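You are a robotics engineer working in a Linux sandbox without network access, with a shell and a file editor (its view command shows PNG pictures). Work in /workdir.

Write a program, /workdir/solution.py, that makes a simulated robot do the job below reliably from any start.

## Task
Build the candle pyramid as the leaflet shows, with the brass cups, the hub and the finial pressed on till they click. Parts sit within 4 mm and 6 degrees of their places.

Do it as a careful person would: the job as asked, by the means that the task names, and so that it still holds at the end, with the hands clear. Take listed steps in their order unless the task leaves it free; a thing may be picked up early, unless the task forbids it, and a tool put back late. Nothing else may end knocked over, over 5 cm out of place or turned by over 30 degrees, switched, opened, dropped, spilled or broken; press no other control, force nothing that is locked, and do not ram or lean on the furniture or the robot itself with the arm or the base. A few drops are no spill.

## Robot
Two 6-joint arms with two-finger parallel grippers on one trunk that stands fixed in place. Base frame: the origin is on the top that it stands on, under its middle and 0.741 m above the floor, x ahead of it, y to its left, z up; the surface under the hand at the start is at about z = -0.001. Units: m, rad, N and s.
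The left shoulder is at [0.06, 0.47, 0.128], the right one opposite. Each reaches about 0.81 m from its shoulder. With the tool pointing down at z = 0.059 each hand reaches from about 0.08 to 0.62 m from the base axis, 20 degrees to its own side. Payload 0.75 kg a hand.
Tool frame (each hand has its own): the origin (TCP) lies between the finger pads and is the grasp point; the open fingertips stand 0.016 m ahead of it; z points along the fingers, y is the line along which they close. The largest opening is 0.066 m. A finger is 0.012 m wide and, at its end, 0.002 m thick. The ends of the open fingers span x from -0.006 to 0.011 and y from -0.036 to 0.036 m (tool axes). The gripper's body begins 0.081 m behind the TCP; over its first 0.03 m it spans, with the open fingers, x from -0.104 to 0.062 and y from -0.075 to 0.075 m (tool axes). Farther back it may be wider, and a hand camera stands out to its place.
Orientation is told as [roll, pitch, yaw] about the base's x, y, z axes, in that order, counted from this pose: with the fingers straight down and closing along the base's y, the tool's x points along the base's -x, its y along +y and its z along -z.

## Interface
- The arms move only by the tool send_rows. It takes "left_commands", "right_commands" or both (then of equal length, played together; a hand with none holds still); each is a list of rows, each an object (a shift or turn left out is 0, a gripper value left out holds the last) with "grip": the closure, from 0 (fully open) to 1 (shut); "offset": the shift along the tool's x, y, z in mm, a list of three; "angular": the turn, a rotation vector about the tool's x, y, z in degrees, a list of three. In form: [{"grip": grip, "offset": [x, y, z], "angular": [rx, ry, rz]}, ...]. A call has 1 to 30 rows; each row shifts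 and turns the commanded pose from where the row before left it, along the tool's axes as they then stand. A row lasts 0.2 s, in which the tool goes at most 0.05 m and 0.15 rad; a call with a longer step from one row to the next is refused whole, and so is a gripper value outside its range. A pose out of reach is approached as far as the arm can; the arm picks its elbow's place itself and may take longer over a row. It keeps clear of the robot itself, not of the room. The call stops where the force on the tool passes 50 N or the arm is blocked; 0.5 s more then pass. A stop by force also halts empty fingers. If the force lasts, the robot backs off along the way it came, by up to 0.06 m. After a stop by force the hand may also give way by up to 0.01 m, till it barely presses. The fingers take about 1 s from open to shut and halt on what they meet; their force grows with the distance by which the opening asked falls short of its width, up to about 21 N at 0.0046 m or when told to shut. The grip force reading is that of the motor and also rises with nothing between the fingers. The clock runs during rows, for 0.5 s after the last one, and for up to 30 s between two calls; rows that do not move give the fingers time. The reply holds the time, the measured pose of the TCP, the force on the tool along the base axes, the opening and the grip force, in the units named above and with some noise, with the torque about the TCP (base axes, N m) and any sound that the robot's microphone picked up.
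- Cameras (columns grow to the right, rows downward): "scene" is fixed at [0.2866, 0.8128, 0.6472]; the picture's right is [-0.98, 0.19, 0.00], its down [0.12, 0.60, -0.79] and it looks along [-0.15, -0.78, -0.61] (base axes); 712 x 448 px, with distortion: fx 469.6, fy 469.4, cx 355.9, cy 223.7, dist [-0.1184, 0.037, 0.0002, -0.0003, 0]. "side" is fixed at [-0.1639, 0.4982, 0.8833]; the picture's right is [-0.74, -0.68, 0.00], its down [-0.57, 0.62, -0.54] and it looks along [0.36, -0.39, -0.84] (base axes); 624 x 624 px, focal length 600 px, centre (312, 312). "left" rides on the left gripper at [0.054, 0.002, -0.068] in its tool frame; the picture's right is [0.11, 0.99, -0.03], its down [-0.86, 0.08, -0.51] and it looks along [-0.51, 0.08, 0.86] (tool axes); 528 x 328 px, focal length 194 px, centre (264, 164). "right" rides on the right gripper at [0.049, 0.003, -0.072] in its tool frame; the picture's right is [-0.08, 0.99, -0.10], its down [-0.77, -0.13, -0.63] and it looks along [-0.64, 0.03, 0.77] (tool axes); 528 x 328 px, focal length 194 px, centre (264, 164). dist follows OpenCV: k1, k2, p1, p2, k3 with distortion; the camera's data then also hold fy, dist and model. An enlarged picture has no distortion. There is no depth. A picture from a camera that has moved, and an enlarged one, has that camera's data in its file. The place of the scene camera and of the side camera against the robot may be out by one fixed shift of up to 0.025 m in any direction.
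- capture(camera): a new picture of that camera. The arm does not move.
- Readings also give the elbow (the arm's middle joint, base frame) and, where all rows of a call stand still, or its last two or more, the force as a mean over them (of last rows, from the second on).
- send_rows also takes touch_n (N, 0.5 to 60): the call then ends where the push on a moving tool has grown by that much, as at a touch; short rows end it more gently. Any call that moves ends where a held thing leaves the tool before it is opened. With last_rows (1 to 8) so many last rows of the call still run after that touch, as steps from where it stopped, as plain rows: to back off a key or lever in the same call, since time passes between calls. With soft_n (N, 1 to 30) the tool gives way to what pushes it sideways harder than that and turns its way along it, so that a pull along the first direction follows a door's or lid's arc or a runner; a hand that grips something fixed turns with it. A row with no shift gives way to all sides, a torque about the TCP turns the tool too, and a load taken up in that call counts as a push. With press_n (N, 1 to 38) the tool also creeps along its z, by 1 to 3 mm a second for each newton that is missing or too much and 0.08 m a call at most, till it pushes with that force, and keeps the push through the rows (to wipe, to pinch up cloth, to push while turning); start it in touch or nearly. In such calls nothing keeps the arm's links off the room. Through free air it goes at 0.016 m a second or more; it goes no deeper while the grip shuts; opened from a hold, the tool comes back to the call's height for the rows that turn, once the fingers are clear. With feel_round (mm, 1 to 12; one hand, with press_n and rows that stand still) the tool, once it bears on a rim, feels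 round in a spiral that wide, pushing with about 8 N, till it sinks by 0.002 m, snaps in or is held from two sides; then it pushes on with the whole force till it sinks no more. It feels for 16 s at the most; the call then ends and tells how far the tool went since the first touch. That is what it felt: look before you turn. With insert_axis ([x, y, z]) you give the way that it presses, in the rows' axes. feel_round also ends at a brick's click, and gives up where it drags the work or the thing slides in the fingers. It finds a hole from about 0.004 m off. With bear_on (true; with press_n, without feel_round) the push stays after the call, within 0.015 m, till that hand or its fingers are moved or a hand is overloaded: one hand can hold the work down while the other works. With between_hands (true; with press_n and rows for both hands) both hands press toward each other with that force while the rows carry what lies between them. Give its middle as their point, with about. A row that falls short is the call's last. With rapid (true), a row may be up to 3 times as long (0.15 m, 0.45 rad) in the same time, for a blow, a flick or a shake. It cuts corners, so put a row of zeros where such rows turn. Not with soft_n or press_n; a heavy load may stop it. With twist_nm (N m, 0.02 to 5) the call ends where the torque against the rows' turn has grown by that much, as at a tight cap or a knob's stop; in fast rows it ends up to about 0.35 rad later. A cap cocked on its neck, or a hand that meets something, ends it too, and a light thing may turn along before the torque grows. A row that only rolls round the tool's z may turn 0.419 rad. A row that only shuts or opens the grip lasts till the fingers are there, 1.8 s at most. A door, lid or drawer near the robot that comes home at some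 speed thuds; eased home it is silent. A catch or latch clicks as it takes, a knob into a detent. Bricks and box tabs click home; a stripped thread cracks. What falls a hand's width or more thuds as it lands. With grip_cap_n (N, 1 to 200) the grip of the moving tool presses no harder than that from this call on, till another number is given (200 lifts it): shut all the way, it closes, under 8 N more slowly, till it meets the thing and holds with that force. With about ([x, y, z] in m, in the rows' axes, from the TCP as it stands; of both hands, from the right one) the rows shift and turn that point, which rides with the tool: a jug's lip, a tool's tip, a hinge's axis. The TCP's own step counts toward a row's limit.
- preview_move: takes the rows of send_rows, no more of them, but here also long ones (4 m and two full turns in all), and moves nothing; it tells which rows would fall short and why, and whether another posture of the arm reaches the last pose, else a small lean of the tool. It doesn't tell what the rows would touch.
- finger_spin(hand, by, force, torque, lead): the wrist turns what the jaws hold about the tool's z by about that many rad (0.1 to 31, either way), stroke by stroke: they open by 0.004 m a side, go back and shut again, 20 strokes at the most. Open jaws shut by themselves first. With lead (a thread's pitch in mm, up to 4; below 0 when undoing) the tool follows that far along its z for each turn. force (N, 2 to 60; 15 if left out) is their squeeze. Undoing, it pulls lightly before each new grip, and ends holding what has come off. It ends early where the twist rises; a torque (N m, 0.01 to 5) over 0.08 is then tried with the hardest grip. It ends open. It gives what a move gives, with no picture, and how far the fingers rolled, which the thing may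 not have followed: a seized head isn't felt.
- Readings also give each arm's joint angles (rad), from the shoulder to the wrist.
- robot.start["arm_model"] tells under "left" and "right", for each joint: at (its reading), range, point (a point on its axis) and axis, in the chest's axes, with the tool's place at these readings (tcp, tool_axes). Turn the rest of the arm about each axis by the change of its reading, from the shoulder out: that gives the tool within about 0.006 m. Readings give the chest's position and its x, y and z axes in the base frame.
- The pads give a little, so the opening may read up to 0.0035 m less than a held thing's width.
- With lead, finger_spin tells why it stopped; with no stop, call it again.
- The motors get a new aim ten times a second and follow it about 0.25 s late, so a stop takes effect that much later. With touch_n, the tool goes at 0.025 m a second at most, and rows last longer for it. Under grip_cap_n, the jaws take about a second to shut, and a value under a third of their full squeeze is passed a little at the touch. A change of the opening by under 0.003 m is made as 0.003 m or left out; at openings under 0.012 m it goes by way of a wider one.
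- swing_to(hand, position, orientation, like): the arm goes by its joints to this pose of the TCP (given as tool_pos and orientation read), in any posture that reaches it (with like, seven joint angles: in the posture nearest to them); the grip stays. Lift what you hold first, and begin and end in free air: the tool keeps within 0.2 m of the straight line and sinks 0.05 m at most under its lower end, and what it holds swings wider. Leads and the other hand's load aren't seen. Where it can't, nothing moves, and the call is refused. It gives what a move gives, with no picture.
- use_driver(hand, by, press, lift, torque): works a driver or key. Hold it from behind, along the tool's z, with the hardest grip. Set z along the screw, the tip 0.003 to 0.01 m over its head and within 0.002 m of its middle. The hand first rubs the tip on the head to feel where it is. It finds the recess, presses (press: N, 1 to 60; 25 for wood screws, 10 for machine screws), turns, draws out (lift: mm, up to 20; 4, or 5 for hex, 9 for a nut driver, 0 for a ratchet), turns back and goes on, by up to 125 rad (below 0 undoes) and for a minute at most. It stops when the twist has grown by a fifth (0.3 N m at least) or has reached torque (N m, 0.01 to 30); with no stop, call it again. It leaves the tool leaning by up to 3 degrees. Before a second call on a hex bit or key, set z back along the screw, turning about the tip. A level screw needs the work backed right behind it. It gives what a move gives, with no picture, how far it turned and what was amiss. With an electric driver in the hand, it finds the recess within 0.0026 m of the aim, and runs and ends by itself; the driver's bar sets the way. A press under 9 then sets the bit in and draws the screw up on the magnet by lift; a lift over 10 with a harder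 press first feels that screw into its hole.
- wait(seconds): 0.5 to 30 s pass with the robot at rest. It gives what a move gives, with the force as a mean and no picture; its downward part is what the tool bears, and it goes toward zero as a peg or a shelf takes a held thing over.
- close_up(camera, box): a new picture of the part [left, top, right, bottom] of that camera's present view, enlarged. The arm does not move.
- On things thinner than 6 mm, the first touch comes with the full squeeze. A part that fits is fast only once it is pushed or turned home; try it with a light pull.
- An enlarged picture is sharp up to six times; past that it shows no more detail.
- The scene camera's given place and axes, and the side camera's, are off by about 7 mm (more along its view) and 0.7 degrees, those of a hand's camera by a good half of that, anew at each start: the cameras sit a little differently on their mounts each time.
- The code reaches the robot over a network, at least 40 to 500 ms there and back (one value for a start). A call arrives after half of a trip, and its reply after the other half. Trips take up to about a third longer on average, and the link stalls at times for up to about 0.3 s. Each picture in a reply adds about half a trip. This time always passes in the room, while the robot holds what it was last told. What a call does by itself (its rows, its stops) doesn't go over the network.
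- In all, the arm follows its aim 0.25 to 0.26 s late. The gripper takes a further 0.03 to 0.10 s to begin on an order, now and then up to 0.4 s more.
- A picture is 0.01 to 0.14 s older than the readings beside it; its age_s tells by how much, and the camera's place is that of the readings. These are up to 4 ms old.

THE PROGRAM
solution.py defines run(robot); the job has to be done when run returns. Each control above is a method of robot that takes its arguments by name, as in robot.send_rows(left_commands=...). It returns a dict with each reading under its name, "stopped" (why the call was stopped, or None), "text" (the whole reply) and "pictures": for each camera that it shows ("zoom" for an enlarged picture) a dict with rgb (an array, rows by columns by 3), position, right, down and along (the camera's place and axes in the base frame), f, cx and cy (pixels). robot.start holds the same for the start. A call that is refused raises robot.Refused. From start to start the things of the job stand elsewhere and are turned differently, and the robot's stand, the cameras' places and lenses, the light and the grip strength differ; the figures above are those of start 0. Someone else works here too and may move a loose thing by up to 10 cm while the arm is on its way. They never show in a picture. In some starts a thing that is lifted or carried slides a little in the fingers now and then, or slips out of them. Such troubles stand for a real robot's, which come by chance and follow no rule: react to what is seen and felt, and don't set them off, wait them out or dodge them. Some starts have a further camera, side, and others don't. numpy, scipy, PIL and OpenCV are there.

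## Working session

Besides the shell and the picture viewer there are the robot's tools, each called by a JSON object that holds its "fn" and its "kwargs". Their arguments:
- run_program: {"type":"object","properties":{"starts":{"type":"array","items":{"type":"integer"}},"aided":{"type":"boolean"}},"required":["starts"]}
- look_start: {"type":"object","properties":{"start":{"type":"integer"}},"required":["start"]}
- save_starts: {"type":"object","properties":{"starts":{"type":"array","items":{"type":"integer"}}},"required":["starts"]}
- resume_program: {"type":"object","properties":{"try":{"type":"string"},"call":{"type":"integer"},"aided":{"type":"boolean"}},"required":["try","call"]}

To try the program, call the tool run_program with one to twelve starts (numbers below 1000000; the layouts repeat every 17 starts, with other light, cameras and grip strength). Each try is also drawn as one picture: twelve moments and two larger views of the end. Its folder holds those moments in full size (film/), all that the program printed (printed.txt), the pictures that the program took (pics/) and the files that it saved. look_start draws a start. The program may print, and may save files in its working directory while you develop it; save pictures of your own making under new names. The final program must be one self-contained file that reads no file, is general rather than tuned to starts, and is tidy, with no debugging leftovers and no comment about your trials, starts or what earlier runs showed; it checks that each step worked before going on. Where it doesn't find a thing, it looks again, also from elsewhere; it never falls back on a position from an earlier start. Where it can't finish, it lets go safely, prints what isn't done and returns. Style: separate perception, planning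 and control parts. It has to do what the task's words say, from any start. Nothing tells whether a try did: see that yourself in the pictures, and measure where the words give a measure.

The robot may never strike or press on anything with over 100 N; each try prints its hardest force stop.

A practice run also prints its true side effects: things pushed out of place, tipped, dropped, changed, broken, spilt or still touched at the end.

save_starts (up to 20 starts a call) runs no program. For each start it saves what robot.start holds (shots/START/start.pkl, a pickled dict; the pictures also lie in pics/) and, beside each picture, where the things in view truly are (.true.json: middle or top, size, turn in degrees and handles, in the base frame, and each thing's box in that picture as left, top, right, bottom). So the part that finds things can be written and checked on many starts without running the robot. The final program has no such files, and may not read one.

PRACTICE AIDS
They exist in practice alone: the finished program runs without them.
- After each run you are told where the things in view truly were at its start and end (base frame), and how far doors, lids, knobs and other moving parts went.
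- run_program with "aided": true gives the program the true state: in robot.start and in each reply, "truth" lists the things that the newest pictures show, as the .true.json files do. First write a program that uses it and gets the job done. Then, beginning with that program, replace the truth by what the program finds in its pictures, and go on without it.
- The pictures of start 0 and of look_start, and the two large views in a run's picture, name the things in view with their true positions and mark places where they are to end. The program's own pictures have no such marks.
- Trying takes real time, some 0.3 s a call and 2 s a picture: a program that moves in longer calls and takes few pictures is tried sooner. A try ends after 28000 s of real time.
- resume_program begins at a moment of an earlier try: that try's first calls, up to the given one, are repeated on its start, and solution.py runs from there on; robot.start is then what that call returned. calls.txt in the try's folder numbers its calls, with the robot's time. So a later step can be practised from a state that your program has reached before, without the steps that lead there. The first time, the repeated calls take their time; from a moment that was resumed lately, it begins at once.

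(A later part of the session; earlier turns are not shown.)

```bash
cd /workdir && cat src/h_*.py
```

```text
# ======================================================================================
# Planning: free space, routes, places to look from, and grips.
# ======================================================================================

FAR, HOVER, LEAST_MARGIN, REGRIP_COST = 40.0, 25.0, 7.0, 2.5
ESCAPES = [UP, *(spin[:3] @ turn_y(slant * DEG)[:, 2] for slant in (40, 85) for spin in spins(8))]
JOINT_LEVERS = np.array([520, 520, 380, 240, 240, 110])
RAISE_SHOULDER = -np.eye(6)[1] / JOINT_LEVERS[1]
BOUNDS = [Shape([box(*sides, 200)], grain=200) for sides in (
    ((690, 900), (-900, 900), (0, 900)), ((560, 900), (-900, 900), (430, 900)),
    ((150, 900), (-900, -570), (0, 100)), ((150, 900), (600, 900), (0, 80)))]
UNSEEN = Shape([box((0, 900), (-600, 600), (0, 170), 200), box((450, 900), (-600, 600), (0, 270), 200)], grain=200)


def parked(chain):
    return chain.solve(shift(260, 400 * SIDES[chain.side], 290) @ FINGERS_DOWN)


def travel(a, b):
    """About how far the hand moves between two sets of joint angles."""
    return norm((b - a) * JOINT_LEVERS, axis=-1)


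class Space:
    """What one arm, and the thing it holds, has to keep clear of.

    For work on a part, that part and the other arm are left out, the fingers may go between
    the vanes, and there has to be room to travel off.
    """

    def __init__(self, scene, chain, part=None):
        self.chain, self.at_work = chain, part is not None
        self.table = np.clip(part.skin()[:, 2].min(), -4, 0) if part else 0
        self.loads = [thing for thing in scene.things if thing.parent is chain and thing is not part]
        other = next(other for other in scene.chains if other is not chain)
        bodies = scene.bodies(part, *self.loads) + chain.stand() + other.stand()
        bodies += [Body(None, ROTOR_SWEEP, vane.parent.pose()) for vane in scene.of(VANE) if vane.seat][:1]
        shunned = [Body(None, shape, np.eye(4)) for shape in [MAST, *BOUNDS] + [UNSEEN] * (not scene.surveyed)]
        if not part:
            bodies, shunned = bodies + shunned, other.bodies(other.joints, FULL_GAP)
        self.berths = np.repeat([0.0, 8 if part else 25], [len(bodies), len(shunned)])
        bodies += shunned
        self.shapes = [body.shape for body in bodies]
        self.into = inverse(np.array([body.pose for body in bodies]))
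        self.centres = np.array([shape.centre for shape in self.shapes])[:, None]
        self.extents = np.array([shape.extent for shape in self.shapes])[:, None]

    def clearance_of(self, shape, poses):
        points, slack = apply(poses, shape.skin), max(0.0, 0.4 * (shape.grain - 8))
        result = np.minimum(points[..., 2].min(1) - self.table, FAR)
        outside = np.maximum(abs(apply(self.into, apply(poses, shape.centre[None])[:, 0]) - self.centres) - self.extents, 0)
        near = norm(outside, axis=2) < shape.radius + FAR + self.berths[:, None]
        if self.at_work and ROTOR_SWEEP in self.shapes:
            near[self.shapes.index(ROTOR_SWEEP)] &= shape in (PALM, FOREARM)
        for i in np.flatnonzero(near.any(1)):
            local = apply(self.into[i], points[near[i]])
            close = (abs(local - self.centres[i]) < self.extents[i] + FAR / 2 + self.berths[i] + slack).all(2)
            gaps = np.full(close.shape, FAR)
            gaps[close] = self.shapes[i].distance(local[close]) - self.berths[i] - slack
            result[near[i]] = np.minimum(result[near[i]], gaps.min(1))
        return result

    def clearance(self, joints, gap):
        """The room left round the arm and its load, for each set of joint angles."""
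        bodies = self.chain.bodies(joints, gap)[:-1]
        bodies += [Body(load, load.kind.shape, self.chain.tool(joints) @ load.value) for load in self.loads]
        return np.minimum.reduce([guard_room(joints, gap)] + [self.clearance_of(shape, poses) for _, shape, poses in bodies])

    def passable(self, a, b, margin):
        path = np.linspace(a, b, int(travel(a, b) / 14) + 2)
        return all(self.clearance(part, self.chain.gap).min() > margin for part in (path[::5], path))

    def ladder(self, joints):
        """Poses that lead from this one into the open; straight up by choice where something is close enough to touch."""
        rungs, rooms = [joints], [self.clearance(joints[None], self.chain.gap)[0]]
        for step in (15, 25, 30, 40, 40, 50, 50):
            tool = self.chain.tool(rungs[-1])
            ways = self.chain.solve(np.array([shift(*step * way) @ tool for way in ESCAPES]))
            ways = np.vstack([rungs[-1] + 0.6 * step * RAISE_SHOULDER, ways])
            room = self.clearance(ways, self.chain.gap)
            merits = np.minimum(room, 18) + 0.5 * self.chain.tool(ways)[:, 2, 3]
            merits[:2] += 100 * (rooms[-1] < 0)
            order = [i for i in np.argsort(-merits) if i == 0 or in_range(ways[i], 0.7)]
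            best = next((i for i in order[:6] if self.passable(rungs[-1], ways[i], min(5.0, rooms[-1] - 2))), None)
            if best is None:
                break
            rungs.append(ways[best])
            rooms.append(room[best])
        return rungs, rooms

    def grow(self, paths, target):
        """Extends the nearest of the paths as far toward the target as it can go."""
        path = min(paths, key=lambda path: travel(path[-1], target))
        line = np.linspace(path[-1], target, int(travel(path[-1], target) / 14) + 3)[1:]
        free = np.logical_and.accumulate(in_range(line, 0.7) & (self.clearance(line, self.chain.gap) > LEAST_MARGIN))
        if free[1]:
            path = [*path, line[free][-1 if free[-1] else -2]]
            paths.append(path)
        return path

    def detour(self, up, down, trail):
        """Grows paths at random from two ladders, and from the trail by which the arm came, till they meet."""
        forth, back = ([rungs[:i + 1] for i in range(len(rungs))] for rungs in (up, down))
        retreat = up[:1]
        for joints in trail[::-1]:
            if self.passable(retreat[-1], joints, 2):
                retreat = [*retreat, joints]
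                forth.append(retreat)
        marks = np.array([up[0], down[0], parked(self.chain)])
        for first, second in [(forth, back), (back, forth)] * 100:
            lead = self.grow(first, dice.uniform(marks.min(0) - 0.5, marks.max(0) + 0.5))
            reply = self.grow(second, lead[-1])
            if travel(lead[-1], reply[-1]) < 1:
                return self.straightened((lead + reply[-2::-1])[::1 if first is forth else -1])
        return None

    def straightened(self, path):
        for i in range(len(path)):
            farthest = next((j for j in range(len(path) - 1, i + 1, -1) if self.passable(path[i], path[j], 12)), i + 1)
            del path[i + 1:farthest]
        return path

    def route(self, goal, trail):
        """Joint angles that lead up, across and down to the goal, or None."""
        (up, room_up), (down, room_down) = self.ladder(self.chain.joints), self.ladder(goal)
        for margin in (15, LEAST_MARGIN):
            for i, j in sorted(itertools.product(range(len(up)), range(len(down))), key=sum):
                if min(room_up[i], room_down[j]) > margin and self.passable(up[i], down[j], margin):
                    return up[:i + 1] + down[j::-1]
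        return self.detour(up, down, trail) if min(max(room_up), max(room_down)) > 0 else None


def vantage_points(chain, target, distances, elevations, count=3000):
    """Random joint angles with which the hand's camera looks at the target."""
    azimuth, roll = dice.uniform(0, 2 * math.pi, (2, count))
    cameras = shift(*target) @ turn_z(azimuth) @ turn_y(-(90 + dice.uniform(*elevations, count)) * DEG)
    cameras[:, :3, 3] -= cameras[:, :3, 2] * dice.uniform(*distances, (count, 1))
    cameras = cameras @ turn_z(roll) @ turn_x(dice.uniform(-0.3, -0.1, count)) @ turn_y(dice.uniform(-0.3, 0.3, count))
    joints = chain.solve(cameras @ inverse(chain.camera.value))
    return joints[in_range(joints) & (abs(joints[:, 3]) < 1.7)]


def calibration_views(scene, chain, base):
    """Looks at the base, those first whose outcome is least sure."""
    joints = vantage_points(chain, base.centre(), (250, 400), (40, 88))[:120]
    joints = joints[Space(scene, chain).clearance(joints, FULL_GAP) > 16]

    def surprise(angles):
        slope = base.jacobian_in(View(chain, {chain: (angles, FULL_GAP)}, chain.lens))
        return np.linalg.slogdet(doubt(0.4, 0.2) + slope @ scene.belief.covariance @ slope.T)[1]

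    return sorted(joints, key=surprise, reverse=True)


def clear_views(space, points, screens, posture, distance, elevation, unlike=()):
    """Looks at the points from about this distance and elevation, the clearest first.

    `unlike` holds eye positions whose line of sight should not be repeated.
    """
    chain, target = space.chain, points.mean(0)
    joints = np.vstack([chain.joints, vantage_points(chain, target, (0.7 * distance, 1.7 * distance), (10, 88))])
    sight = (chain.tool(joints) @ chain.camera.value)[:, :3, 3] - target
    costs = ((np.arcsin(unit(sight)[:, 2]) / DEG - elevation) / 25) ** 2 + (np.log(norm(sight, axis=1) / distance) / 0.6) ** 2
    costs += travel(chain.joints, joints) / 1500
    for eye in unlike:
        costs += 2 * ramp(unit(sight) @ unit(eye - target), 0.6, 1)
    batches = np.array_split(costs.argsort(), len(costs) // 60 + 1)
    free = (i for batch in batches for i in batch[space.clearance(joints[batch], FULL_GAP) > 16])
    order = list(itertools.islice(free, 25))
    for i in order:
        view = View(chain, {**posture, chain: (joints[i], FULL_GAP)}, chain.lens)
        costs[i] += 5 * (1 - view.shows(points, screens).mean())
    return joints[sorted(order, key=lambda i: costs[i])]


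Grip = namedtuple("Grip", "chain pinch pose")
Stop = namedtuple("Stop", "pose lift seat")
Move = namedtuple("Move", "chain pinch hold stop spin")


def grips_of(kind, chain):
    """The ways to hold a part such that only the finger pads touch it."""
    for pinch, flip, pitch in itertools.product(kind.pinches, spins(1 if kind.symmetry > 2 else 2), range(-180, 180, 10)):
        pose = shift(pinch.x, 0, pinch.z) @ turn_x(pinch.roll * DEG) @ turn_y(pitch * DEG) @ flip @ FINGERS_DOWN
        pose = pose @ shift(*-PINCH_POINT * chain.size) @ rise(-1.8 * pinch.tight)
        skin = apply(inverse(pose), kind.shape.skin) / chain.size
        beyond_pads = abs(skin[:, 1]) > pinch.width / 2 / chain.size + 0.5
        room = [finger.distance(skin[beyond_pads] - (0, sign * pinch.width / 2 / chain.size, 0)).min(initial=FAR)
                for sign, finger in FINGERS.items()]
        if min(room) > 0.5 and PALM.distance(skin).min() > 8:
            yield Grip(chain, pinch, pose)


def like_turns(kind):
    """The turns that leave a part the same to the fingers and to its seat."""
    turns = spins(ROUND if kind.symmetry > 2 else kind.symmetry)
    return np.vstack([turns, turns @ rise(2 * kind.shape.centre[2]) @ FINGERS_DOWN]) if kind.reversible else turns


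def open_gap(chain, pinch):
    return min(FULL_GAP, pinch.width / chain.size + (8 if pinch.tight else 13))


def way_out(tools):
    """The shift along the faces of the finger pads that raises the tool by a millimetre."""
    way = UP - tools[..., 2:3, 1] * tools[..., :3, 1]
    return way / way[..., 2:]


def drawn_back(tools, height):
    result = tools.copy()
    result[..., :3, 3] += height * way_out(tools)
    return result


def awkwardness(chain, tools, lifts, reserve=0.0):
    """A cost for working at these tool poses and straight above them; infinite where the arm cannot."""
    costs = 1.2 * np.arccos(np.clip(-tools[..., 2, 2], -1, 1)) ** 2 + 12 * tools[..., 2, 1] ** 2
    upright = (tools[..., 2, 2] < 0.3 * (reserve - 1)) & (abs(tools[..., 2, 1]) < 0.72)
    low = tools[upright]
    high = low.copy()
    high[:, 2, 3] += np.broadcast_to(lifts, upright.shape)[upright]
    joints = chain.solve(np.array([low, high]))
    tight = ramp(joints, JOINT_RANGE[0] + 0.35, JOINT_RANGE[0]) + ramp(joints, JOINT_RANGE[1] - 0.2, JOINT_RANGE[1])
    costs[upright] += np.where(in_range(joints, reserve).all(0), 0.8 * (tight.max(0) ** 2).sum(1), np.inf)
    return np.where(upright, costs, np.inf)


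def crampedness(space, tools, lift, gap, needed):
    """A cost for the lack of room at these tool poses and on the way up; infinite with less room than needed."""
    near = space.chain.solve(np.array([*(drawn_back(tools, share * HOVER) for share in (0, 0.5, 1)), rise(lift) @ tools]))
    raised = [near[-1] + height * RAISE_SHOULDER for height in (60, 130)]
    room = space.clearance(np.vstack([*near, *raised]), gap).reshape(6, -1)
    return np.where(room[:4].min(0) > needed, (0.8, 0.6, 0.6, 0.6, 1.4, 1.4) @ ramp(room, 10, 0) ** 2, np.inf)


def cheapest_chain(costs, goals):
    """Stops and grips, by turns, from stop 0 to one of the goals, given the cost of each grip at each stop."""
    reached, trail, best, steps = np.r_[0, np.full(len(costs) - 1, np.inf)], [], np.inf, None
    for _ in range(4):
        holding = reached[:, None] + costs
        arriving = holding.min(0) + costs + REGRIP_COST
        reached = arriving.min(1)
        trail.append((holding.argmin(0), arriving.argmin(1)))
        if reached[goals].min() < best:
            best, steps = reached[goals].min(), [goals[reached[goals].argmin()]]
            for source, grip in trail[::-1]:
                steps = [source[grip[steps[0]]], grip[steps[0]], *steps]
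    return steps


def lay_bys(scene, thing, rests):
    """Ways to set a part down on the bare table, near either arm and between them."""
    kind, places = thing.kind, lattice(range(60, 470, 15), range(-500, 500, 15), [8])
    bodies = scene.bodies(thing) + [Body(None, MAST, np.eye(4))] + [body for chain in scene.chains for body in chain.stand()]
    room = np.minimum.reduce([shape.distance(apply(inverse(pose), places)) for _, shape, pose in bodies])
    for wish in dice.normal(((150, 0), (200, 200), (200, -200), (400, 400), (400, -400)), 20 * thing.setbacks):
        place = places[(np.minimum(room, kind.shape.radius + 35) - 0.2 * norm(places[:, :2] - wish, axis=1)).argmax()]
        for rest in rests:
            rest = shift(*-apply(rest, kind.shape.centre)[:2], 0) @ rest
            for spin in spins(1 if kind.symmetry > 2 and abs(rest[2, 2]) > 0.99 else 8):
                yield Stop(shift(*place[:2], 0) @ spin @ rest, HOVER, None)


def lift_for(kind):
    """How far a part has to rise to be clear of any seat it may be in."""
    return max(HOVER, *(step.depth + 8 for step in STEPS if step.kind is kind))


def plan_move(scene, thing, goals):
    """The first move on the best way to bring a thing, held or not, to one of the goals; or None.

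    The more setbacks the thing has met with, the more is left to chance; if it is hemmed in, less room has to do.
    """
    turns = like_turns(thing.kind)
    stops = [Stop(thing.pose(), lift_for(thing.kind), None), *goals, *lay_bys(scene, thing, thing.kind.firm_rests)]
    held = [Grip(thing.parent, thing.pinch, inverse(thing.value))] if thing.parent in scene.chains else []
    grips = held + [grip for chain in scene.chains for grip in grips_of(thing.kind, chain)]
    spaces = {chain: Space(scene, chain, thing) for chain in scene.chains}
    poses, lifts = np.array([stop.pose @ turns for stop in stops]), np.array([[stop.lift] for stop in stops])
    leeway, needed = (np.arange(len(grips)) < len(held)) * 0.6, 0.7 - 0.8 * min(thing.hemmed_in, 4)
    costs = np.stack([awkwardness(grip.chain, poses @ grip.pose, lifts, reserve) + grip.pinch.cost / 2
                      for grip, reserve in zip(grips, leeway)], 1)
    costs += 0.3 * max(0, thing.setbacks - 1) * (dice.random(costs.shape[:2] + (1,)) + dice.random(len(turns)))
    if held:
        costs[0], costs[0, 0, 0] = np.inf, 0
    least, checked = costs.min(2), {(0, 0)} if held else set()
    while steps := cheapest_chain(least, np.arange(1, 1 + len(goals))):
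        unchecked = {(steps[i + side], steps[i]) for i in range(1, len(steps), 2) for side in (-1, 1)} - checked
        if not unchecked:
            grip, (take, leave) = grips[steps[1]], turns[costs[steps[:3:2], steps[1]].argmin(1)]
            return Move(grip.chain, grip.pinch, take @ grip.pose, stops[steps[2]], leave @ inverse(take))
        for s, g in unchecked:
            chain, pinch, pose = grips[g]
            usable = np.isfinite(costs[s, g])
            tools = poses[s, usable] @ pose
            costs[s, g, usable] += crampedness(spaces[chain], tools, stops[s].lift, open_gap(chain, pinch), needed - 2 * leeway[g])
            least[s, g] = costs[s, g].min()
        checked |= unchecked
    return None


class Seat(namedtuple("Seat", "host step index")):
    """Where a part belongs."""

    @property
    def place(self):
        return self.step.places[self.index]

    def pose(self):
        return self.host.pose() @ self.place

    def stop(self):
        return Stop(self.pose(), self.step.depth + 14, self)

    def guides(self, scene):
        """The things that the part has to find on its way in."""
        return scene.of(TURNTABLE) + scene.of(PILLAR) if self.step.kind is BEAM else [self.host]

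    def gates(self, scene):
        """For each mouth or tip on the way in: the pose to head for, and the height above it where they meet."""
        pose = self.pose()
        if self.step.kind is not BEAM:
            return [(pose, self.step.depth)]
        shaft, *pegs = (apply(inverse(pose) @ guide.pose(), 2 * guide.kind.shape.centre * UP) for guide in self.guides(scene))
        (x, y, _), (run, side, _) = np.mean(pegs, 0), pegs[1] - pegs[0]
        spin = turn_z(math.atan(side / run))
        return [(pose @ shift(*shaft[:2], 0) @ spin, shaft[2]), (pose @ shift(x, y, 0) @ spin, PEG)]


def free_seats(scene, step):
    taken = [(part.seat.host, part.seat.index) for part in scene.of(step.kind) if part.seat]
    return [Seat(host, step, index) for host in scene.of(step.host) for index in range(len(step.places))
            if (host, index) not in taken]


def plan_stamp(scene, part):
    """How to set the fingertips on a part's crown, as upright as may be; or None.

    Gives the arm's chain, the tool's pose against the crown's place, and the point of the hand that touches.
    """
    crown, options = part.kind.crown, []
    turns = (spins(ROUND)[:, None] @ turn_y(np.arange(-50, 51, 10) * DEG) @ FINGERS_DOWN).reshape(-1, 4, 4)
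    for chain in scene.chains:
        points = (FINGERTIP - np.outer(np.sign(turns[:, 2, 0].round(3)), (crown.edge, 0, 0))) * chain.size
        poses = turns @ [shift(*-point) for point in points]
        tools = shift(*apply(part.pose(), crown.z * UP)) @ poses
        joints = chain.solve(tools)
        room = Space(scene, chain, part).clearance(joints, crown.gap)
        costs = awkwardness(chain, tools, HOVER) + 4 * (1 + turns[:, 2, 2]) + 2.5 * ramp(room, 15, 0) ** 2
        costs += np.minimum(travel(chain.joints, joints) / 400, 0.5) + 0.2 * part.setbacks * dice.random(len(costs))
        options += [(costs[i], chain, poses[i], points[i]) for i in np.flatnonzero(np.isfinite(costs) & (room > 0))]
    return min(options, key=lambda option: option[0])[1:] if options else None
```

```bash
cd /workdir && cat src/k_build.py
```

```text
# ======================================================================================
# The job: building.
# ======================================================================================

TRIES = 10
MISHAPS = (Setback, ValueError, cv2.error)
BINDING_PULL, ENTRY_FORCE, HARDEST_FORCE = 5.5, 9, 35
ROUND_ABOUT = np.array([(0, 0), (0, 0), (1, 0), (-1, 0), (0, 1), (0, -1)])

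# A part let go of at its seat: how it was turned, and how many clicks had been heard before it went in.
Fitting = namedtuple("Fitting", "seat spin clicks")


def round_mouth(pose, depth, kind):
    """Points round the place where a part meets its seat."""
    reach = min(kind.shape.extent[1], 12) + 3
    length = kind.shape.extent[0] if kind is BEAM else reach
    return apply(pose, lattice(np.linspace(-length, length, 3), (-reach, 0, reach), depth + np.array([1, 6, 12])))


class Builder:
    def __init__(self, robot):
        self.lookout = Lookout(robot)
        self.scene, self.arms = self.lookout.scene, self.lookout.arms
        self.seat_in_doubt, self.fitting = False, None

    @property
    def clicks(self):
        return sum(arm.clicks for arm in self.arms)

    def build(self):
        self.persist(self.lookout.calibrate)
        self.persist(self.lookout.survey)
        for step in STEPS:
            while free_seats(self.scene, step):
                self.persist(self.add_part, step)

    def missing(self):
        return [step.kind.name for step in STEPS if sum(bool(part.seat) for part in self.scene.of(step.kind)) < step.kind.count]

    def persist(self, action, *arguments):
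        for tries_left in reversed(range(TRIES)):
            try:
                self.recover()
                return action(*arguments)
            except MISHAPS as setback:
                if not tries_left:
                    raise
                print(f"Trying again, as {setback}.")

    def recover(self):
        """Stops pushing, and gives up for lost what is no longer in the fingers."""
        for arm in self.arms:
            if arm.bearing > TOUCH:
                arm.let_up()
            if part := arm.load:
                arm.set_gap(0)
                if not self.holds(arm):
                    part.put(None, part.pose(), doubt(5, 10))
                    part.lost = True

    def holds(self, arm):
        return -4.5 < arm.chain.gap - arm.load.pinch.width / arm.chain.size < 2.5 and arm.chain.gap > 2

    def goals(self, step):
        """The free seats; of those that would be in each other's way, the farthest."""
        seats = free_seats(self.scene, step)
        if step.kind is not VANE:
            seats = [max(seats, key=lambda seat: norm((seat.pose() - self.arms[0].chain.shoulder())[:2, 3]))]
        return [seat.stop() for seat in seats]

    def plan(self, part, step):
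        """The arm and its next move for this part."""
        move = plan_move(self.scene, part, self.goals(step))
        if move is None:
            part.hemmed_in += 1
            raise Setback(f"there is no way to bring the {part.kind.name} to its place")
        return self.arm_of(move.chain), move

    def arm_of(self, chain):
        return self.arms[self.scene.chains.index(chain)]

    def add_part(self, step):
        loose = [part for part in self.scene.of(step.kind) if not part.seat]
        part = max(loose, key=lambda part: (part.parent is not None, part.lost, -part.hemmed_in, part.setbacks))
        try:
            if self.seat_in_doubt:
                self.lookout.check_pyramid()
                self.seat_in_doubt = False
            if part.setbacks % 3 == 2:
                self.lay_aside()
            self.confirm(part, None if self.fitting else self.bring(part, step))
        except MISHAPS:
            part.setbacks += 1
            raise

    def bring(self, part, step):
        """Brings a part to its seat, by way of the table where it needs another grip or hand; gives the last arm."""
        for _ in range(5):
            if part.parent not in self.scene.chains:
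                self.lookout.inspect(part)
                self.pick(part, *self.plan(part, step))
            arm, move = self.plan(part, step)
            if move.stop.seat:
                self.fit_in(part, arm, move.stop.seat, move.spin)
                return arm
            self.set_down(part, arm, move.stop.pose @ move.spin)
        raise Setback(f"the {part.kind.name} does not get nearer to its place")

    def straddle(self, part, arm, move):
        """Brings the open fingers down on both sides of a part."""
        arm.set_gap(open_gap(arm.chain, move.pinch))
        self.lookout.go(arm, [arm.chain.solve(drawn_back(part.pose() @ move.hold, HOVER))])
        part.stir(0.7, 0.7)
        self.take_aim(part, arm)
        tool = part.pose() @ move.hold
        for stride in (2.5, 1.5, 1):
            arm.slide(drawn_back(tool, 9))
            if arm.sink(tool, PINCH_POINT, stride, way=way_out(tool)) > -1.8:
                break

    def take_aim(self, part, arm):
        if self.scene.observe(part, [arm.photograph(part.skin())]) < GOOD_MATCH:
            raise Setback(f"the {part.kind.name} is not under the fingers")

    def pick(self, part, arm, move):
        self.straddle(part, arm, move)
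        arm.set_gap(0)
        part.put(arm.chain, part.pose(), doubt(0.1, 0.1))
        part.pinch = move.pinch
        if not (self.holds(arm) and self.draw_out(part, arm)):
            self.release(part, arm)
            raise Setback(f"the {part.kind.name} did not come along")
        self.check_hold(part, arm, 1)

    def draw_out(self, part, arm):
        """Lifts a part and tells whether it came free. A cocked peg is set straight first, and rocked if it binds."""
        start, axis, peg = arm.chain.pose(), part.pose()[:3, 2], shift(*apply(part.pose(), PEG / 2 * UP))
        straight = turn_onto(axis, UP) if part.kind is VANE and angle_between(axis, UP) < 8 * DEG else np.eye(4)
        for rock in 2 * DEG * ROUND_ABOUT:
            arm.slide(peg @ turn(np.r_[rock, 0]) @ straight @ inverse(peg) @ start)
            arm.lift(lift_for(part.kind))
            if arm.bearing > -BINDING_PULL:
                return True
        arm.slide(start)
        return False

    def check_hold(self, part, arm, share):
        """Measures how the part sits in the fingers. Tells whether the hand's camera could make it out."""
        if not self.holds(arm):
            raise Setback(f"the {part.kind.name} has left the fingers")
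        part.loosen(part.slip_doubt(share))
        return self.scene.observe(part, [arm.photograph(np.vstack([part.skin(), part.skin() - 10 * UP]))]) > GOOD_MATCH

    def release(self, part, arm, host=None):
        part.put(host, part.pose(), level_doubt(part.kind, part.pose(), 2, 5))
        arm.let_up()
        arm.set_gap(open_gap(arm.chain, part.pinch))
        arm.slide(drawn_back(arm.chain.pose(), HOVER))

    def set_down(self, part, arm, pose):
        self.lookout.go(arm, [arm.chain.solve(rise(HOVER) @ pose @ inverse(part.value))])
        self.check_hold(part, arm, 0.5)
        tool, point = pose @ inverse(part.value), apply(part.value, part.kind.shape.centre)
        arm.slide(rise(4) @ tool)
        arm.sink(tool, point, 2.5)
        self.release(part, arm)

    def lay_aside(self, anyhow=False):
        """Sets down what the hands hold so that it rests or, if that may be anyhow, as it hangs."""
        for arm in self.arms:
            if part := arm.load:
                hanging = part.kind.grounded(part.pose())
                moves = (plan_move(self.scene, part, list(lay_bys(self.scene, part, rests)))
                         for rests in [part.kind.firm_rests, [hanging]][:1 + anyhow])
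                if move := next(filter(None, moves), None):
                    self.set_down(part, arm, move.stop.pose @ move.spin)

    def allow_for_play(self, seat):
        """The base may have slid a little, its riders have play, and the rotor turns freely."""
        self.lookout.base.stir((1, 1, 0.7), (0.1, 0.1, 0.3))
        for guide in seat.guides(self.scene):
            guide.loosen(doubt(0.2, (0.3, 0.3, 8 if guide.kind is HUB else 0)) * (guide.kind is not BASE))

    def watch(self, part, arm, seat):
        """Measures the hovering part against its seat; where the hand's own camera leaves doubt, the other one helps."""
        onlooker, guides = self.lookout.other(arm), seat.guides(self.scene)
        self.allow_for_play(seat)
        unseen = [] if self.check_hold(part, arm, 0.5) else [part]
        pictures = [arm.photograph(np.vstack([guide.skin() for guide in guides]))]
        unseen += [guide for guide in guides if self.scene.observe(guide, pictures) < GOOD_MATCH]
        for elevation in (40, 25):
            if unseen or max(self.scene.spread(part, guide) for guide in guides) > 0.7:
                mouth = round_mouth(*seat.gates(self.scene)[0], part.kind)
                with suppress(Setback):
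                    self.lookout.face(onlooker, mouth, 110 + part.kind.shape.radius, elevation, pictures)
                    pictures.append(onlooker.photograph(np.vstack([mouth - 25 * UP, part.skin()])))
                    seen = [thing for thing in (*guides, part) if self.scene.observe(thing, pictures[-1:]) > GOOD_MATCH]
                    unseen = [thing for thing in unseen if thing not in seen]
        self.lookout.make_room(arm)
        if unseen:
            raise Setback(f"the {unseen[0].kind.name} is not where it should be")

    def enter(self, part, arm, seat, spin, gate):
        """Lines the part up over a mouth or tip and starts it in, trying round about if it is blocked."""
        (pose, depth), clicks = seat.gates(self.scene)[gate], self.clicks
        for offset in 1.2 * ROUND_ABOUT:
            tool, tip = pose @ shift(*offset, depth) @ spin @ inverse(part.value), (part.value @ inverse(spin))[:3, 3]
            deepest = arm.chain.solve(rise(-depth) @ tool)[None]
            if not Space(self.scene, arm.chain, part).clearance(deepest, arm.chain.gap)[0] > -2.5:
                raise Setback(f"the {part.kind.name} sits badly in the fingers")
            arm.slide(rise(8) @ tool)
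            entered = 4 - arm.sink(rise(-4) @ tool, tip, 2.5, ENTRY_FORCE)
            if 0.7 < entered < 2.4 and part.kind.push > ENTRY_FORCE:
                entered = 4 - arm.sink(rise(-4) @ tool, tip, 2.5, part.kind.push)
            if entered > 2.4 or self.clicks > clicks:
                return
            arm.lift(12)
            self.check_hold(part, arm, 0.3)
        raise Setback(f"the {part.kind.name} does not go in")

    def fit_in(self, part, arm, seat, spin):
        self.lookout.go(arm, [arm.chain.solve(seat.pose() @ rise(seat.stop().lift) @ spin @ inverse(part.value))])
        self.seat_in_doubt, clicks = True, self.clicks
        self.watch(part, arm, seat)
        for gate in range(len(seat.gates(self.scene))):
            self.enter(part, arm, seat, spin, gate)
        pose, depth = seat.gates(self.scene)[-1]
        tool, tip = pose @ spin @ inverse(part.value), (part.value @ inverse(spin))[:3, 3]
        with suppress(Setback):
            if self.clicks == clicks:
                arm.sink(rise(-5) @ tool, tip, 3, part.kind.push)
        if not part.kind.clicks and depth + arm.miss(tool, tip)[2] < 5:
            raise Setback(f"the {part.kind.name} does not go in")
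        self.fitting = Fitting(seat, spin, clicks)
        self.release(part, arm, seat.host)

    def misfit_in(self, part, pictures):
        """Measures how far the part is from sitting right, in tolerances; infinite if it is not seen there."""
        seat, spin, _ = self.fitting
        self.allow_for_play(seat)
        part.put(seat.host, seat.pose() @ spin, doubt((0.7, 0.7, 4), 3, inverse(spin)))
        if self.scene.observe(part, pictures) < GOOD_MATCH:
            return math.inf
        error = inverse(seat.pose()) @ part.pose() @ inverse(spin)
        return max(norm(error[:3, 3]) / 2.5, angle_between(error[:3, 2], UP) / DEG / part.kind.lean)

    def misfit(self, part, arm):
        """The misfit as this arm sees it from where it is or, if that leaves doubt, as closer looks show it."""
        misfit = self.misfit_in(part, [arm.photograph(part.skin())]) if arm else math.inf
        if misfit > 1:
            misfit = self.misfit_in(part, self.lookout.close_looks(arm or self.lookout.nearest(part), part))
        return misfit

    def stamp(self, part, seat):
        """Presses a part home from above with the fingertips, and gives the arm that did."""
        plan = plan_stamp(self.scene, part)
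        if plan is None:
            raise Setback(f"there is no way to press the {part.kind.name} home")
        (chain, hand, point), crown = plan, part.kind.crown
        arm = self.arm_of(chain)

        def above(pose, height):
            return shift(*apply(pose, crown.z * UP) + height * UP) @ hand

        self.lookout.go(arm, [chain.solve(above(part.pose(), HOVER))])
        self.allow_for_play(seat)
        self.take_aim(part, arm)
        arm.set_gap(crown.gap)
        arm.slide(above(part.pose(), 19))
        arm.sink(above(part.pose(), 0), point, 2.5)
        if crown.clasp:
            arm.set_gap(0)
        arm.sink(above(seat.pose(), -10), point, 2.5, HARDEST_FORCE if part.kind.clicks else ENTRY_FORCE)
        arm.let_up()
        arm.set_gap(crown.gap + 6)
        arm.lift(HOVER)
        arm.set_gap(open_gap(chain, part.pinch))
        return arm

    def confirm(self, part, arm):
        """Makes sure that the part let go of sits right and, if it is one that clicks, has clicked."""
        (seat, spin, clicks), kind = self.fitting, part.kind
        self.seat_in_doubt, misfit = True, self.misfit(part, arm)
        for _ in range(3):
            if kind.crown and misfit < 5 and (misfit > 1 or kind.clicks and self.clicks == clicks):
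                misfit = self.misfit(part, self.stamp(part, seat))
        self.fitting = None
        if misfit > (0.4 if kind.clicks else 1) and not (kind.clicks and self.clicks > clicks):
            part.put(None, part.pose(), level_doubt(kind, part.pose(), 2, 5))
            raise Setback(f"the {kind.name} does not sit right")
        if misfit > 1:
            part.put(seat.host, seat.pose() @ spin, doubt(0.7, 1))
        part.seat, self.seat_in_doubt = seat, misfit > 1


def run(robot):
    builder = Builder(robot)
    try:
        builder.build()
    except MISHAPS as setback:
        print(f"Giving up, as {setback}. Not done: {', '.join(builder.missing())}.")
        with suppress(*MISHAPS):
            builder.persist(builder.lay_aside, True)
    with suppress(*MISHAPS):
        builder.persist(builder.lookout.park)
```

```bash
cd /workdir && cat src/c_kit.py src/d_body.py
```

```text
# ======================================================================================
# The kit. A part's frame lies at the end that goes into its seat, with z up as built.
# ======================================================================================

WARM, RED, GREY, WHITE = range(4)
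ROUND = 24
TRAY_HEIGHT = 17.5
BASE_HEIGHT, PIN_TOP, SHAFT_TOP, PILLAR_TOP, PEG = 16, 64, 145, 139, 12
HUB_HEIGHT, HUB_TOP, CUP_DISH, CUP_TOP = 18, 36, 13, 27
PILLAR_HOLES = [(-60, 0), (60, 0)]
CUP_HOLES = list(itertools.product((-56.2, 56.2), repeat=2))
VANE_HOLES = spins(6) @ shift(18, 0, HUB_HEIGHT)
VANE_DROOP = rise(PEG / 2) @ turn_y(3.4 * DEG) @ rise(-PEG / 2)

# Where the fingers take a part: along its y axis, rolled about x. A tight pinch needs less room but a surer aim.
Pinch = namedtuple("Pinch", "x z width cost tight roll", defaults=[0.0, False, 0])
# Where the fingertips, this far apart, press a part home; when they lean, they touch so far along their edges.
# A part that would cock under the load is clasped as well.
Crown = namedtuple("Crown", "z gap edge clasp", defaults=[6, False])


@dataclass(eq=False)
class Kind:
    """One sort of thing.

    `push` is how hard it may be pushed home while pinched, `lean` by how many degrees it may lean in its seat.
    """
    name: str
    colour: int
    shape: Shape
    count: int = 1
    symmetry: int = ROUND
    pinches: tuple = ()
    stowed: tuple = ()
    reversible: bool = False
    crown: Crown = None
    clicks: bool = False
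    push: float = 9
    lean: float = 3

    @cached_property
    def filling(self):
        """Points all through the solids."""
        points = self.shape.centre + self.shape.extent * np.random.default_rng(0).uniform(-1, 1, (100000, 3))
        return points[np.any([solid.distance(points) < 0 for solid in self.shape.solids], 0)][:8000]

    def rests(self, wobble):
        """The poses in which it stays put on level ground when tipped by so many degrees."""
        skin = self.shape.skin - self.filling.mean(0)
        faces, wobbles = ConvexHull(skin).equations, (spins(12) @ turn_y(wobble * DEG))[:, :3, 2]
        found = []
        for down, height in zip(faces[:, :3], -faces[:, 3]):
            stands = (faces @ np.r_[height * down, 1]).max() < 1e-6
            if stands and (skin @ apply(turn_onto(UP, down), wobbles).T).max(0).min() > height:
                if self.symmetry > 2:
                    down = np.array([math.hypot(*down[:2]), 0, down[2]])
                if all(angle_between(down, other) > 12 * DEG for other in found):
                    found.append(down)
        return [self.grounded(turn_onto(down, -UP)) for down in found]

    def grounded(self, pose):
        return rise(-apply(pose, self.shape.skin)[:, 2].min()) @ pose

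    @cached_property
    def firm_rests(self):
        return self.rests(12)

    @cached_property
    def poses(self):
        """The ways it may be met with, short of a shift and turn on the table."""
        loose = [rise(ground) @ rest for rest in self.rests(2) for ground in (0, TRAY_HEIGHT)] if self.pinches else []
        return [*self.stowed, *loose]


def vane_shape():
    peg = Block([(x * half, y * half, z) for half, z in ((2, 0), (3, 1.5), (3, PEG)) for x in (-1, 1) for y in (-1, 1)])
    blade = np.array([(x, y * half, z) for x, half in ((30, 8), (80, 21), (92.2, 16))
                      for y in (-1, 1) for z in (-1, 1)])
    return Shape([peg, box((-4.7, 34), (-4.9, 4.9), (PEG, 24)), Block(apply(rise(18.5) @ turn_x(28 * DEG), blade))])


def pillar_shape():
    half = [(3.7, 0), (5, 2), (5, PEG), (8, PEG), (8, 24), (6.2, 28.5), (8, 33), (8, 51), (7, 59)]
    return Shape([Turned([*half, (8, PILLAR_TOP / 2), *[(r, PILLAR_TOP - z) for r, z in half[::-1]]])])


def base_shape():
    corners = apply(spins(8) @ turn_z(22.5 * DEG), np.array([(113.65, 0, 0), (113.65, 0, BASE_HEIGHT)]))
    holes = [round_hole(*at, BASE_HEIGHT, 5.3) for at in PILLAR_HOLES]
    holes += [round_hole(*at, BASE_HEIGHT, 4.3) for at in CUP_HOLES]
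    pin = Turned([(2.5, BASE_HEIGHT), (2.5, PIN_TOP - 1), (1.5, PIN_TOP)])
    return Shape([Block(corners.reshape(-1, 3), 1.5), pin], holes, grain=12)


BASE = Kind("base", WARM, base_shape(), symmetry=2, stowed=(rise(0),))
TURNTABLE = Kind(
    "turntable", WARM,
    Shape([Turned([(42, 0), (42, 7), (41, 8), (8, 8), (8, 60), (6, 64), (3, 64), (3, 144), (2, SHAFT_TOP)])],
          bulk=[Turned([(39, 8), (39, 20), (31, 44)])], grain=8),
    pinches=(Pinch(0, 100, 6), Pinch(0, 122, 6, 0.3), Pinch(0, 78, 6, 0.3)))
PILLAR = Kind(
    "pillar", WARM, pillar_shape(), count=2, reversible=True, stowed=(rise(5.5),),
    pinches=(Pinch(0, 122, 16), Pinch(0, 98, 16, 0.3), Pinch(0, 70, 16, 1.0)))
BEAM = Kind(
    "beam", WARM,
    Shape([box((-73, 73), (-11, 11), (0, PEG))],
          [round_hole(x, 0, z, radius + wider, facing) for x, radius in ((-60, 5.25), (0, 4), (60, 5.25))
           for z, wider, facing in ((PEG, 0, 1), (0, 1.5, -1))]),
    symmetry=2, stowed=(rise(9) @ turn_y(7 * DEG), rise(16) @ turn_y(13 * DEG)),
    pinches=(Pinch(0, 8.5, 22), Pinch(22, 8.5, 22, 0.6), Pinch(-22, 8.5, 22, 0.6)))
CUP = Kind(
    "cup", WARM,
    Shape([Turned([(2.9, 0), (4, 1.5), (4, 9), (11, 9), (15, 12), (15, CUP_DISH), (9.85, CUP_DISH), (9.85, CUP_TOP)], 0.7)],
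          [round_hole(0, 0, CUP_TOP, 8.5)]),
    count=4, stowed=(rise(9.4),), crown=Crown(CUP_DISH, 27, clasp=True), clicks=True, push=24,
    pinches=(Pinch(0, 23, 19.7), Pinch(0, 23.5, 19.7, 0.6, tight=True), Pinch(0, 12.5, 30, 1.2, tight=True)))
CANDLE = Kind(
    "candle", RED, Shape([Turned([(5.8, 0), (7, 2), (7, 58), (2, 68.5)])], bulk=[Turned([(1, 68.5), (1, 75.5)])]),
    count=4, stowed=(rise(4.9),), pinches=(Pinch(0, 52, 14), Pinch(0, 38, 14, 0.4)))
HUB = Kind(
    "hub", WARM,
    Shape([Turned([(27, 0), (27, HUB_HEIGHT), (3, HUB_HEIGHT), (3, HUB_TOP - 1), (2.3, HUB_TOP)])],
          [square_hole(pose, 3.2) for pose in VANE_HOLES] + [round_hole(0, 0, 0, 3.3, -1)]),
    symmetry=6, crown=Crown(HUB_HEIGHT, 16), clicks=True, push=24, pinches=(Pinch(0, 11, 54), Pinch(0, 13, 54, 0.3)))
VANE = Kind(
    "vane", WARM, vane_shape(), count=6, symmetry=1, stowed=(rise(23.3) @ VANE_DROOP,), crown=Crown(24, 0), lean=5,
    pinches=(Pinch(14, 20, 10), Pinch(21, 20, 10, 0.2), Pinch(7, 20, 10, 0.5, tight=True),
             Pinch(21, 18, 12, 1.5, tight=True, roll=90)))
FINIAL = Kind(
    "finial", RED,
    Shape([Turned([(8.5, 0), (8.5, 16), (6.5, 20), (9, 27), (7.5, 34), (0.1, 47)], 0.7)], [round_hole(0, 0, 0, 4.5, -1)]),
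    crown=Crown(40, 8, 0), clicks=True, push=11,
    pinches=(Pinch(0, 27.5, 18), Pinch(0, 27.5, 18, 1, tight=True), Pinch(0, 23.5, 47, 2, tight=True, roll=90)))
TRAY = Kind(
    "tray", GREY, Shape([box((-144.5, 144.5), (-114.6, 114.6), (0, TRAY_HEIGHT), 3)], grain=25),
    count=2, symmetry=2, stowed=(rise(0),))
RACK = Kind("vane rack", None, Shape([box((3, 133), (-27, 27), (TRAY_HEIGHT, 34), 3)], grain=25))
ROTOR_SWEEP = Shape([Turned([(111, 8), (111, 34)], 20)], grain=35)

# The steps of the leaflet: which parts go where on which host, and how deep they slide in.
Step = namedtuple("Step", "kind host places depth")
STEPS = (
    Step(TURNTABLE, BASE, [rise(21.6)], PIN_TOP - 21.6),
    Step(PILLAR, BASE, [shift(*at, BASE_HEIGHT - PEG) for at in PILLAR_HOLES], PEG),
    Step(BEAM, BASE, [rise(BASE_HEIGHT + PILLAR_TOP - 2 * PEG)], 35.6),
    Step(CUP, BASE, [shift(*at, BASE_HEIGHT - 9) for at in CUP_HOLES], 9),
    Step(CANDLE, CUP, [rise(CUP_DISH)], CUP_TOP - CUP_DISH),
    Step(HUB, TURNTABLE, [rise(SHAFT_TOP - 14)], 14),
    Step(VANE, HUB, VANE_HOLES @ rise(-PEG), PEG),
    Step(FINIAL, HUB, [rise(HUB_HEIGHT)], HUB_TOP - HUB_HEIGHT))


def leaflet_kind(size):
    """The leaflet is an A3 sheet whatever the size of the kit."""
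    sheet = box((0, 3), (-210 * size, 210 * size), (0, 297 * size), 4)
    return Kind("leaflet", WHITE, Shape([sheet], grain=25), symmetry=1, stowed=(rise(3) @ turn_y(30 * DEG),))


# ======================================================================================
# The robot's body, in its own millimetres.
# ======================================================================================

SIDES = {"left": 1, "right": -1}
JOINT_AXES = (2, 1, 1, 2, 1, 2)
JOINT_PLACES = np.array([(0, 0, 0), (0, 0, 0), (59.6, 0, 300), (0, 0, 200), (0, 0, 100), (0, 0, 199.7)])
JOINT_RANGE = np.array([(-2.4, -1.5, 0.5, -2.2, 0.3, -2.9), (2.4, 1.15, 2.95, 2.2, 2.15, 2.9)])
JOINT_RESERVE = np.array([(-0.3, -0.2, -0.2, -0.3, -0.15, -0.14), (0.3, 0.07, 0.15, 0.3, 0.05, 0.14)])
FINGERS_DOWN = turn_y(math.pi)
PINCH_POINT = np.array([2.5, 0, 11])
FINGERTIP = np.array([2.5, 0, 16])
FULL_GAP = 66


def finger_shape(sign):
    sections = ((16.5, (-6, 11), (0, 2.5)), (-35, (-24, 24), (4.5, 26)), (-50, (-27, 27), (5.5, 27)),
                (-72, (-19, 19), (5.5, 28)))
    return Shape([Block([(x, sign * y, z) for z, xs, ys in sections for x in xs for y in ys], 20)], grain=7)


FINGERS = {sign: finger_shape(sign) for sign in (1, -1)}
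PALM = Shape([box((-18, 26), (-75, 75), (-96, -72), 20), box((-40, 15), (-20, 20), (-135, -96), 20),
              box((18, 64), (-14, 14), (-92, -64), 20), box((-112, -40), (-23, 23), (-134, -92), 20),
              Turned([(45, -215), (45, -135)], 20)], grain=18)
FOREARM = Shape([Turned([(42, -30), (42, 300)], 20)], grain=35)
UPPER_ARM = Shape([box((-35, 35), (-45, 45), (0, 325), 20)], grain=35)
FOOT = Shape([Turned([(75, -140), (75, -45), (62, -45), (62, 45)], 20)], grain=35)
PLATE = Shape([box((-105, 105), (-105, 215), (-140, -121), 20), Turned([(100, -140), (100, -112)], 20)], grain=35)
MAST = Shape([Turned([(55, 0), (55, 55), (48, 80), (35, 95), (35, 145), (20, 400)], 20),
              box((-400, 0), (-55, 55), (0, 900), 200)], grain=200)
GUARD_RADIUS, GUARD_TOP = 114, -37


def shoulder_of(side):
    return np.array([60, 470 * SIDES[side], 128.0])


def link_poses(joints, size=1.0):
    """The pose of each link against the shoulder; the last one is the tool's."""
    poses = []
    for i, (axis, place) in enumerate(zip(JOINT_AXES, JOINT_PLACES)):
        step = turn_about(axis, joints[..., i])
        step[..., :3, 3] = place * size
        poses.append(poses[-1] @ step if poses else step)
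    return poses


def joints_for(tool, size=1.0):
    """The joint angles that give these tool poses against the shoulder; beyond reach, those of the stretched arm."""
    wrist = tool[..., :3, 3] / size - JOINT_PLACES[5, 2] * tool[..., :3, 2]
    upper, lower, span = norm(JOINT_PLACES[2]), JOINT_PLACES[3:5, 2].sum(), norm(wrist, axis=-1)
    crook = math.atan2(JOINT_PLACES[2, 0], JOINT_PLACES[2, 2])
    span = np.clip(span, 10, upper + lower - 1e-3)
    waist = np.arctan2(wrist[..., 1], wrist[..., 0])
    shoulder = (np.arctan2(norm(wrist[..., :2], axis=-1), wrist[..., 2]) - crook
                - np.arccos((upper ** 2 + span ** 2 - lower ** 2) / (2 * upper * span)))
    elbow = crook + np.arccos((span ** 2 - upper ** 2 - lower ** 2) / (2 * upper * lower))
    rest = (turn_z(waist) @ turn_y(shoulder + elbow)).swapaxes(-1, -2) @ tool
    return np.stack([waist, shoulder, elbow, np.arctan2(rest[..., 1, 2], rest[..., 0, 2]),
                     np.arccos(np.clip(rest[..., 2, 2], -1, 1)), np.arctan2(rest[..., 2, 1], -rest[..., 2, 0])], -1)


def in_range(joints, reserve=0.0):
    low, high = JOINT_RANGE + reserve * JOINT_RESERVE
    wrist_reach = 59.6 * np.cos(joints[..., 1]) + 300 * (np.sin(joints[..., 1]) + np.sin(joints[..., 1] + joints[..., 2]))
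    return ((joints > low) & (joints < high)).all(-1) & (wrist_reach > 115 - 25 * reserve)


def guard_room(joints, gap):
    """How far the hand is from the drum round the arm's foot that the robot keeps it out of."""
    skin = np.vstack([PALM.skin] + [finger.skin + (0, sign * gap / 2, 0) for sign, finger in FINGERS.items()])
    x, y, z = np.moveaxis(apply(link_poses(joints)[-1], skin), -1, 0)
    return np.maximum(np.hypot(x, y) - GUARD_RADIUS, z - GUARD_TOP).min(-1)


def read_tool(reply, side):
    """The tool's pose against its shoulder, as the motors tell it."""
    roll, pitch, yaw = reply[f"{side}_orientation"]
    place = 1000 * np.array(reply[f"{side}_tool_pos"]) - shoulder_of(side)
    return shift(*place) @ turn_z(yaw) @ turn_y(pitch) @ turn_x(roll) @ FINGERS_DOWN


def read_camera(data, side):
    """A hand camera's pose against its shoulder, as the motors tell it."""
    left, _, right = np.linalg.svd(np.array([data["right"], data["down"], data["along"]]).T)
    pose = shift(*(1000 * np.array(data["position"]) - shoulder_of(side)))
    pose[:3, :3] = left @ right
    return pose
```

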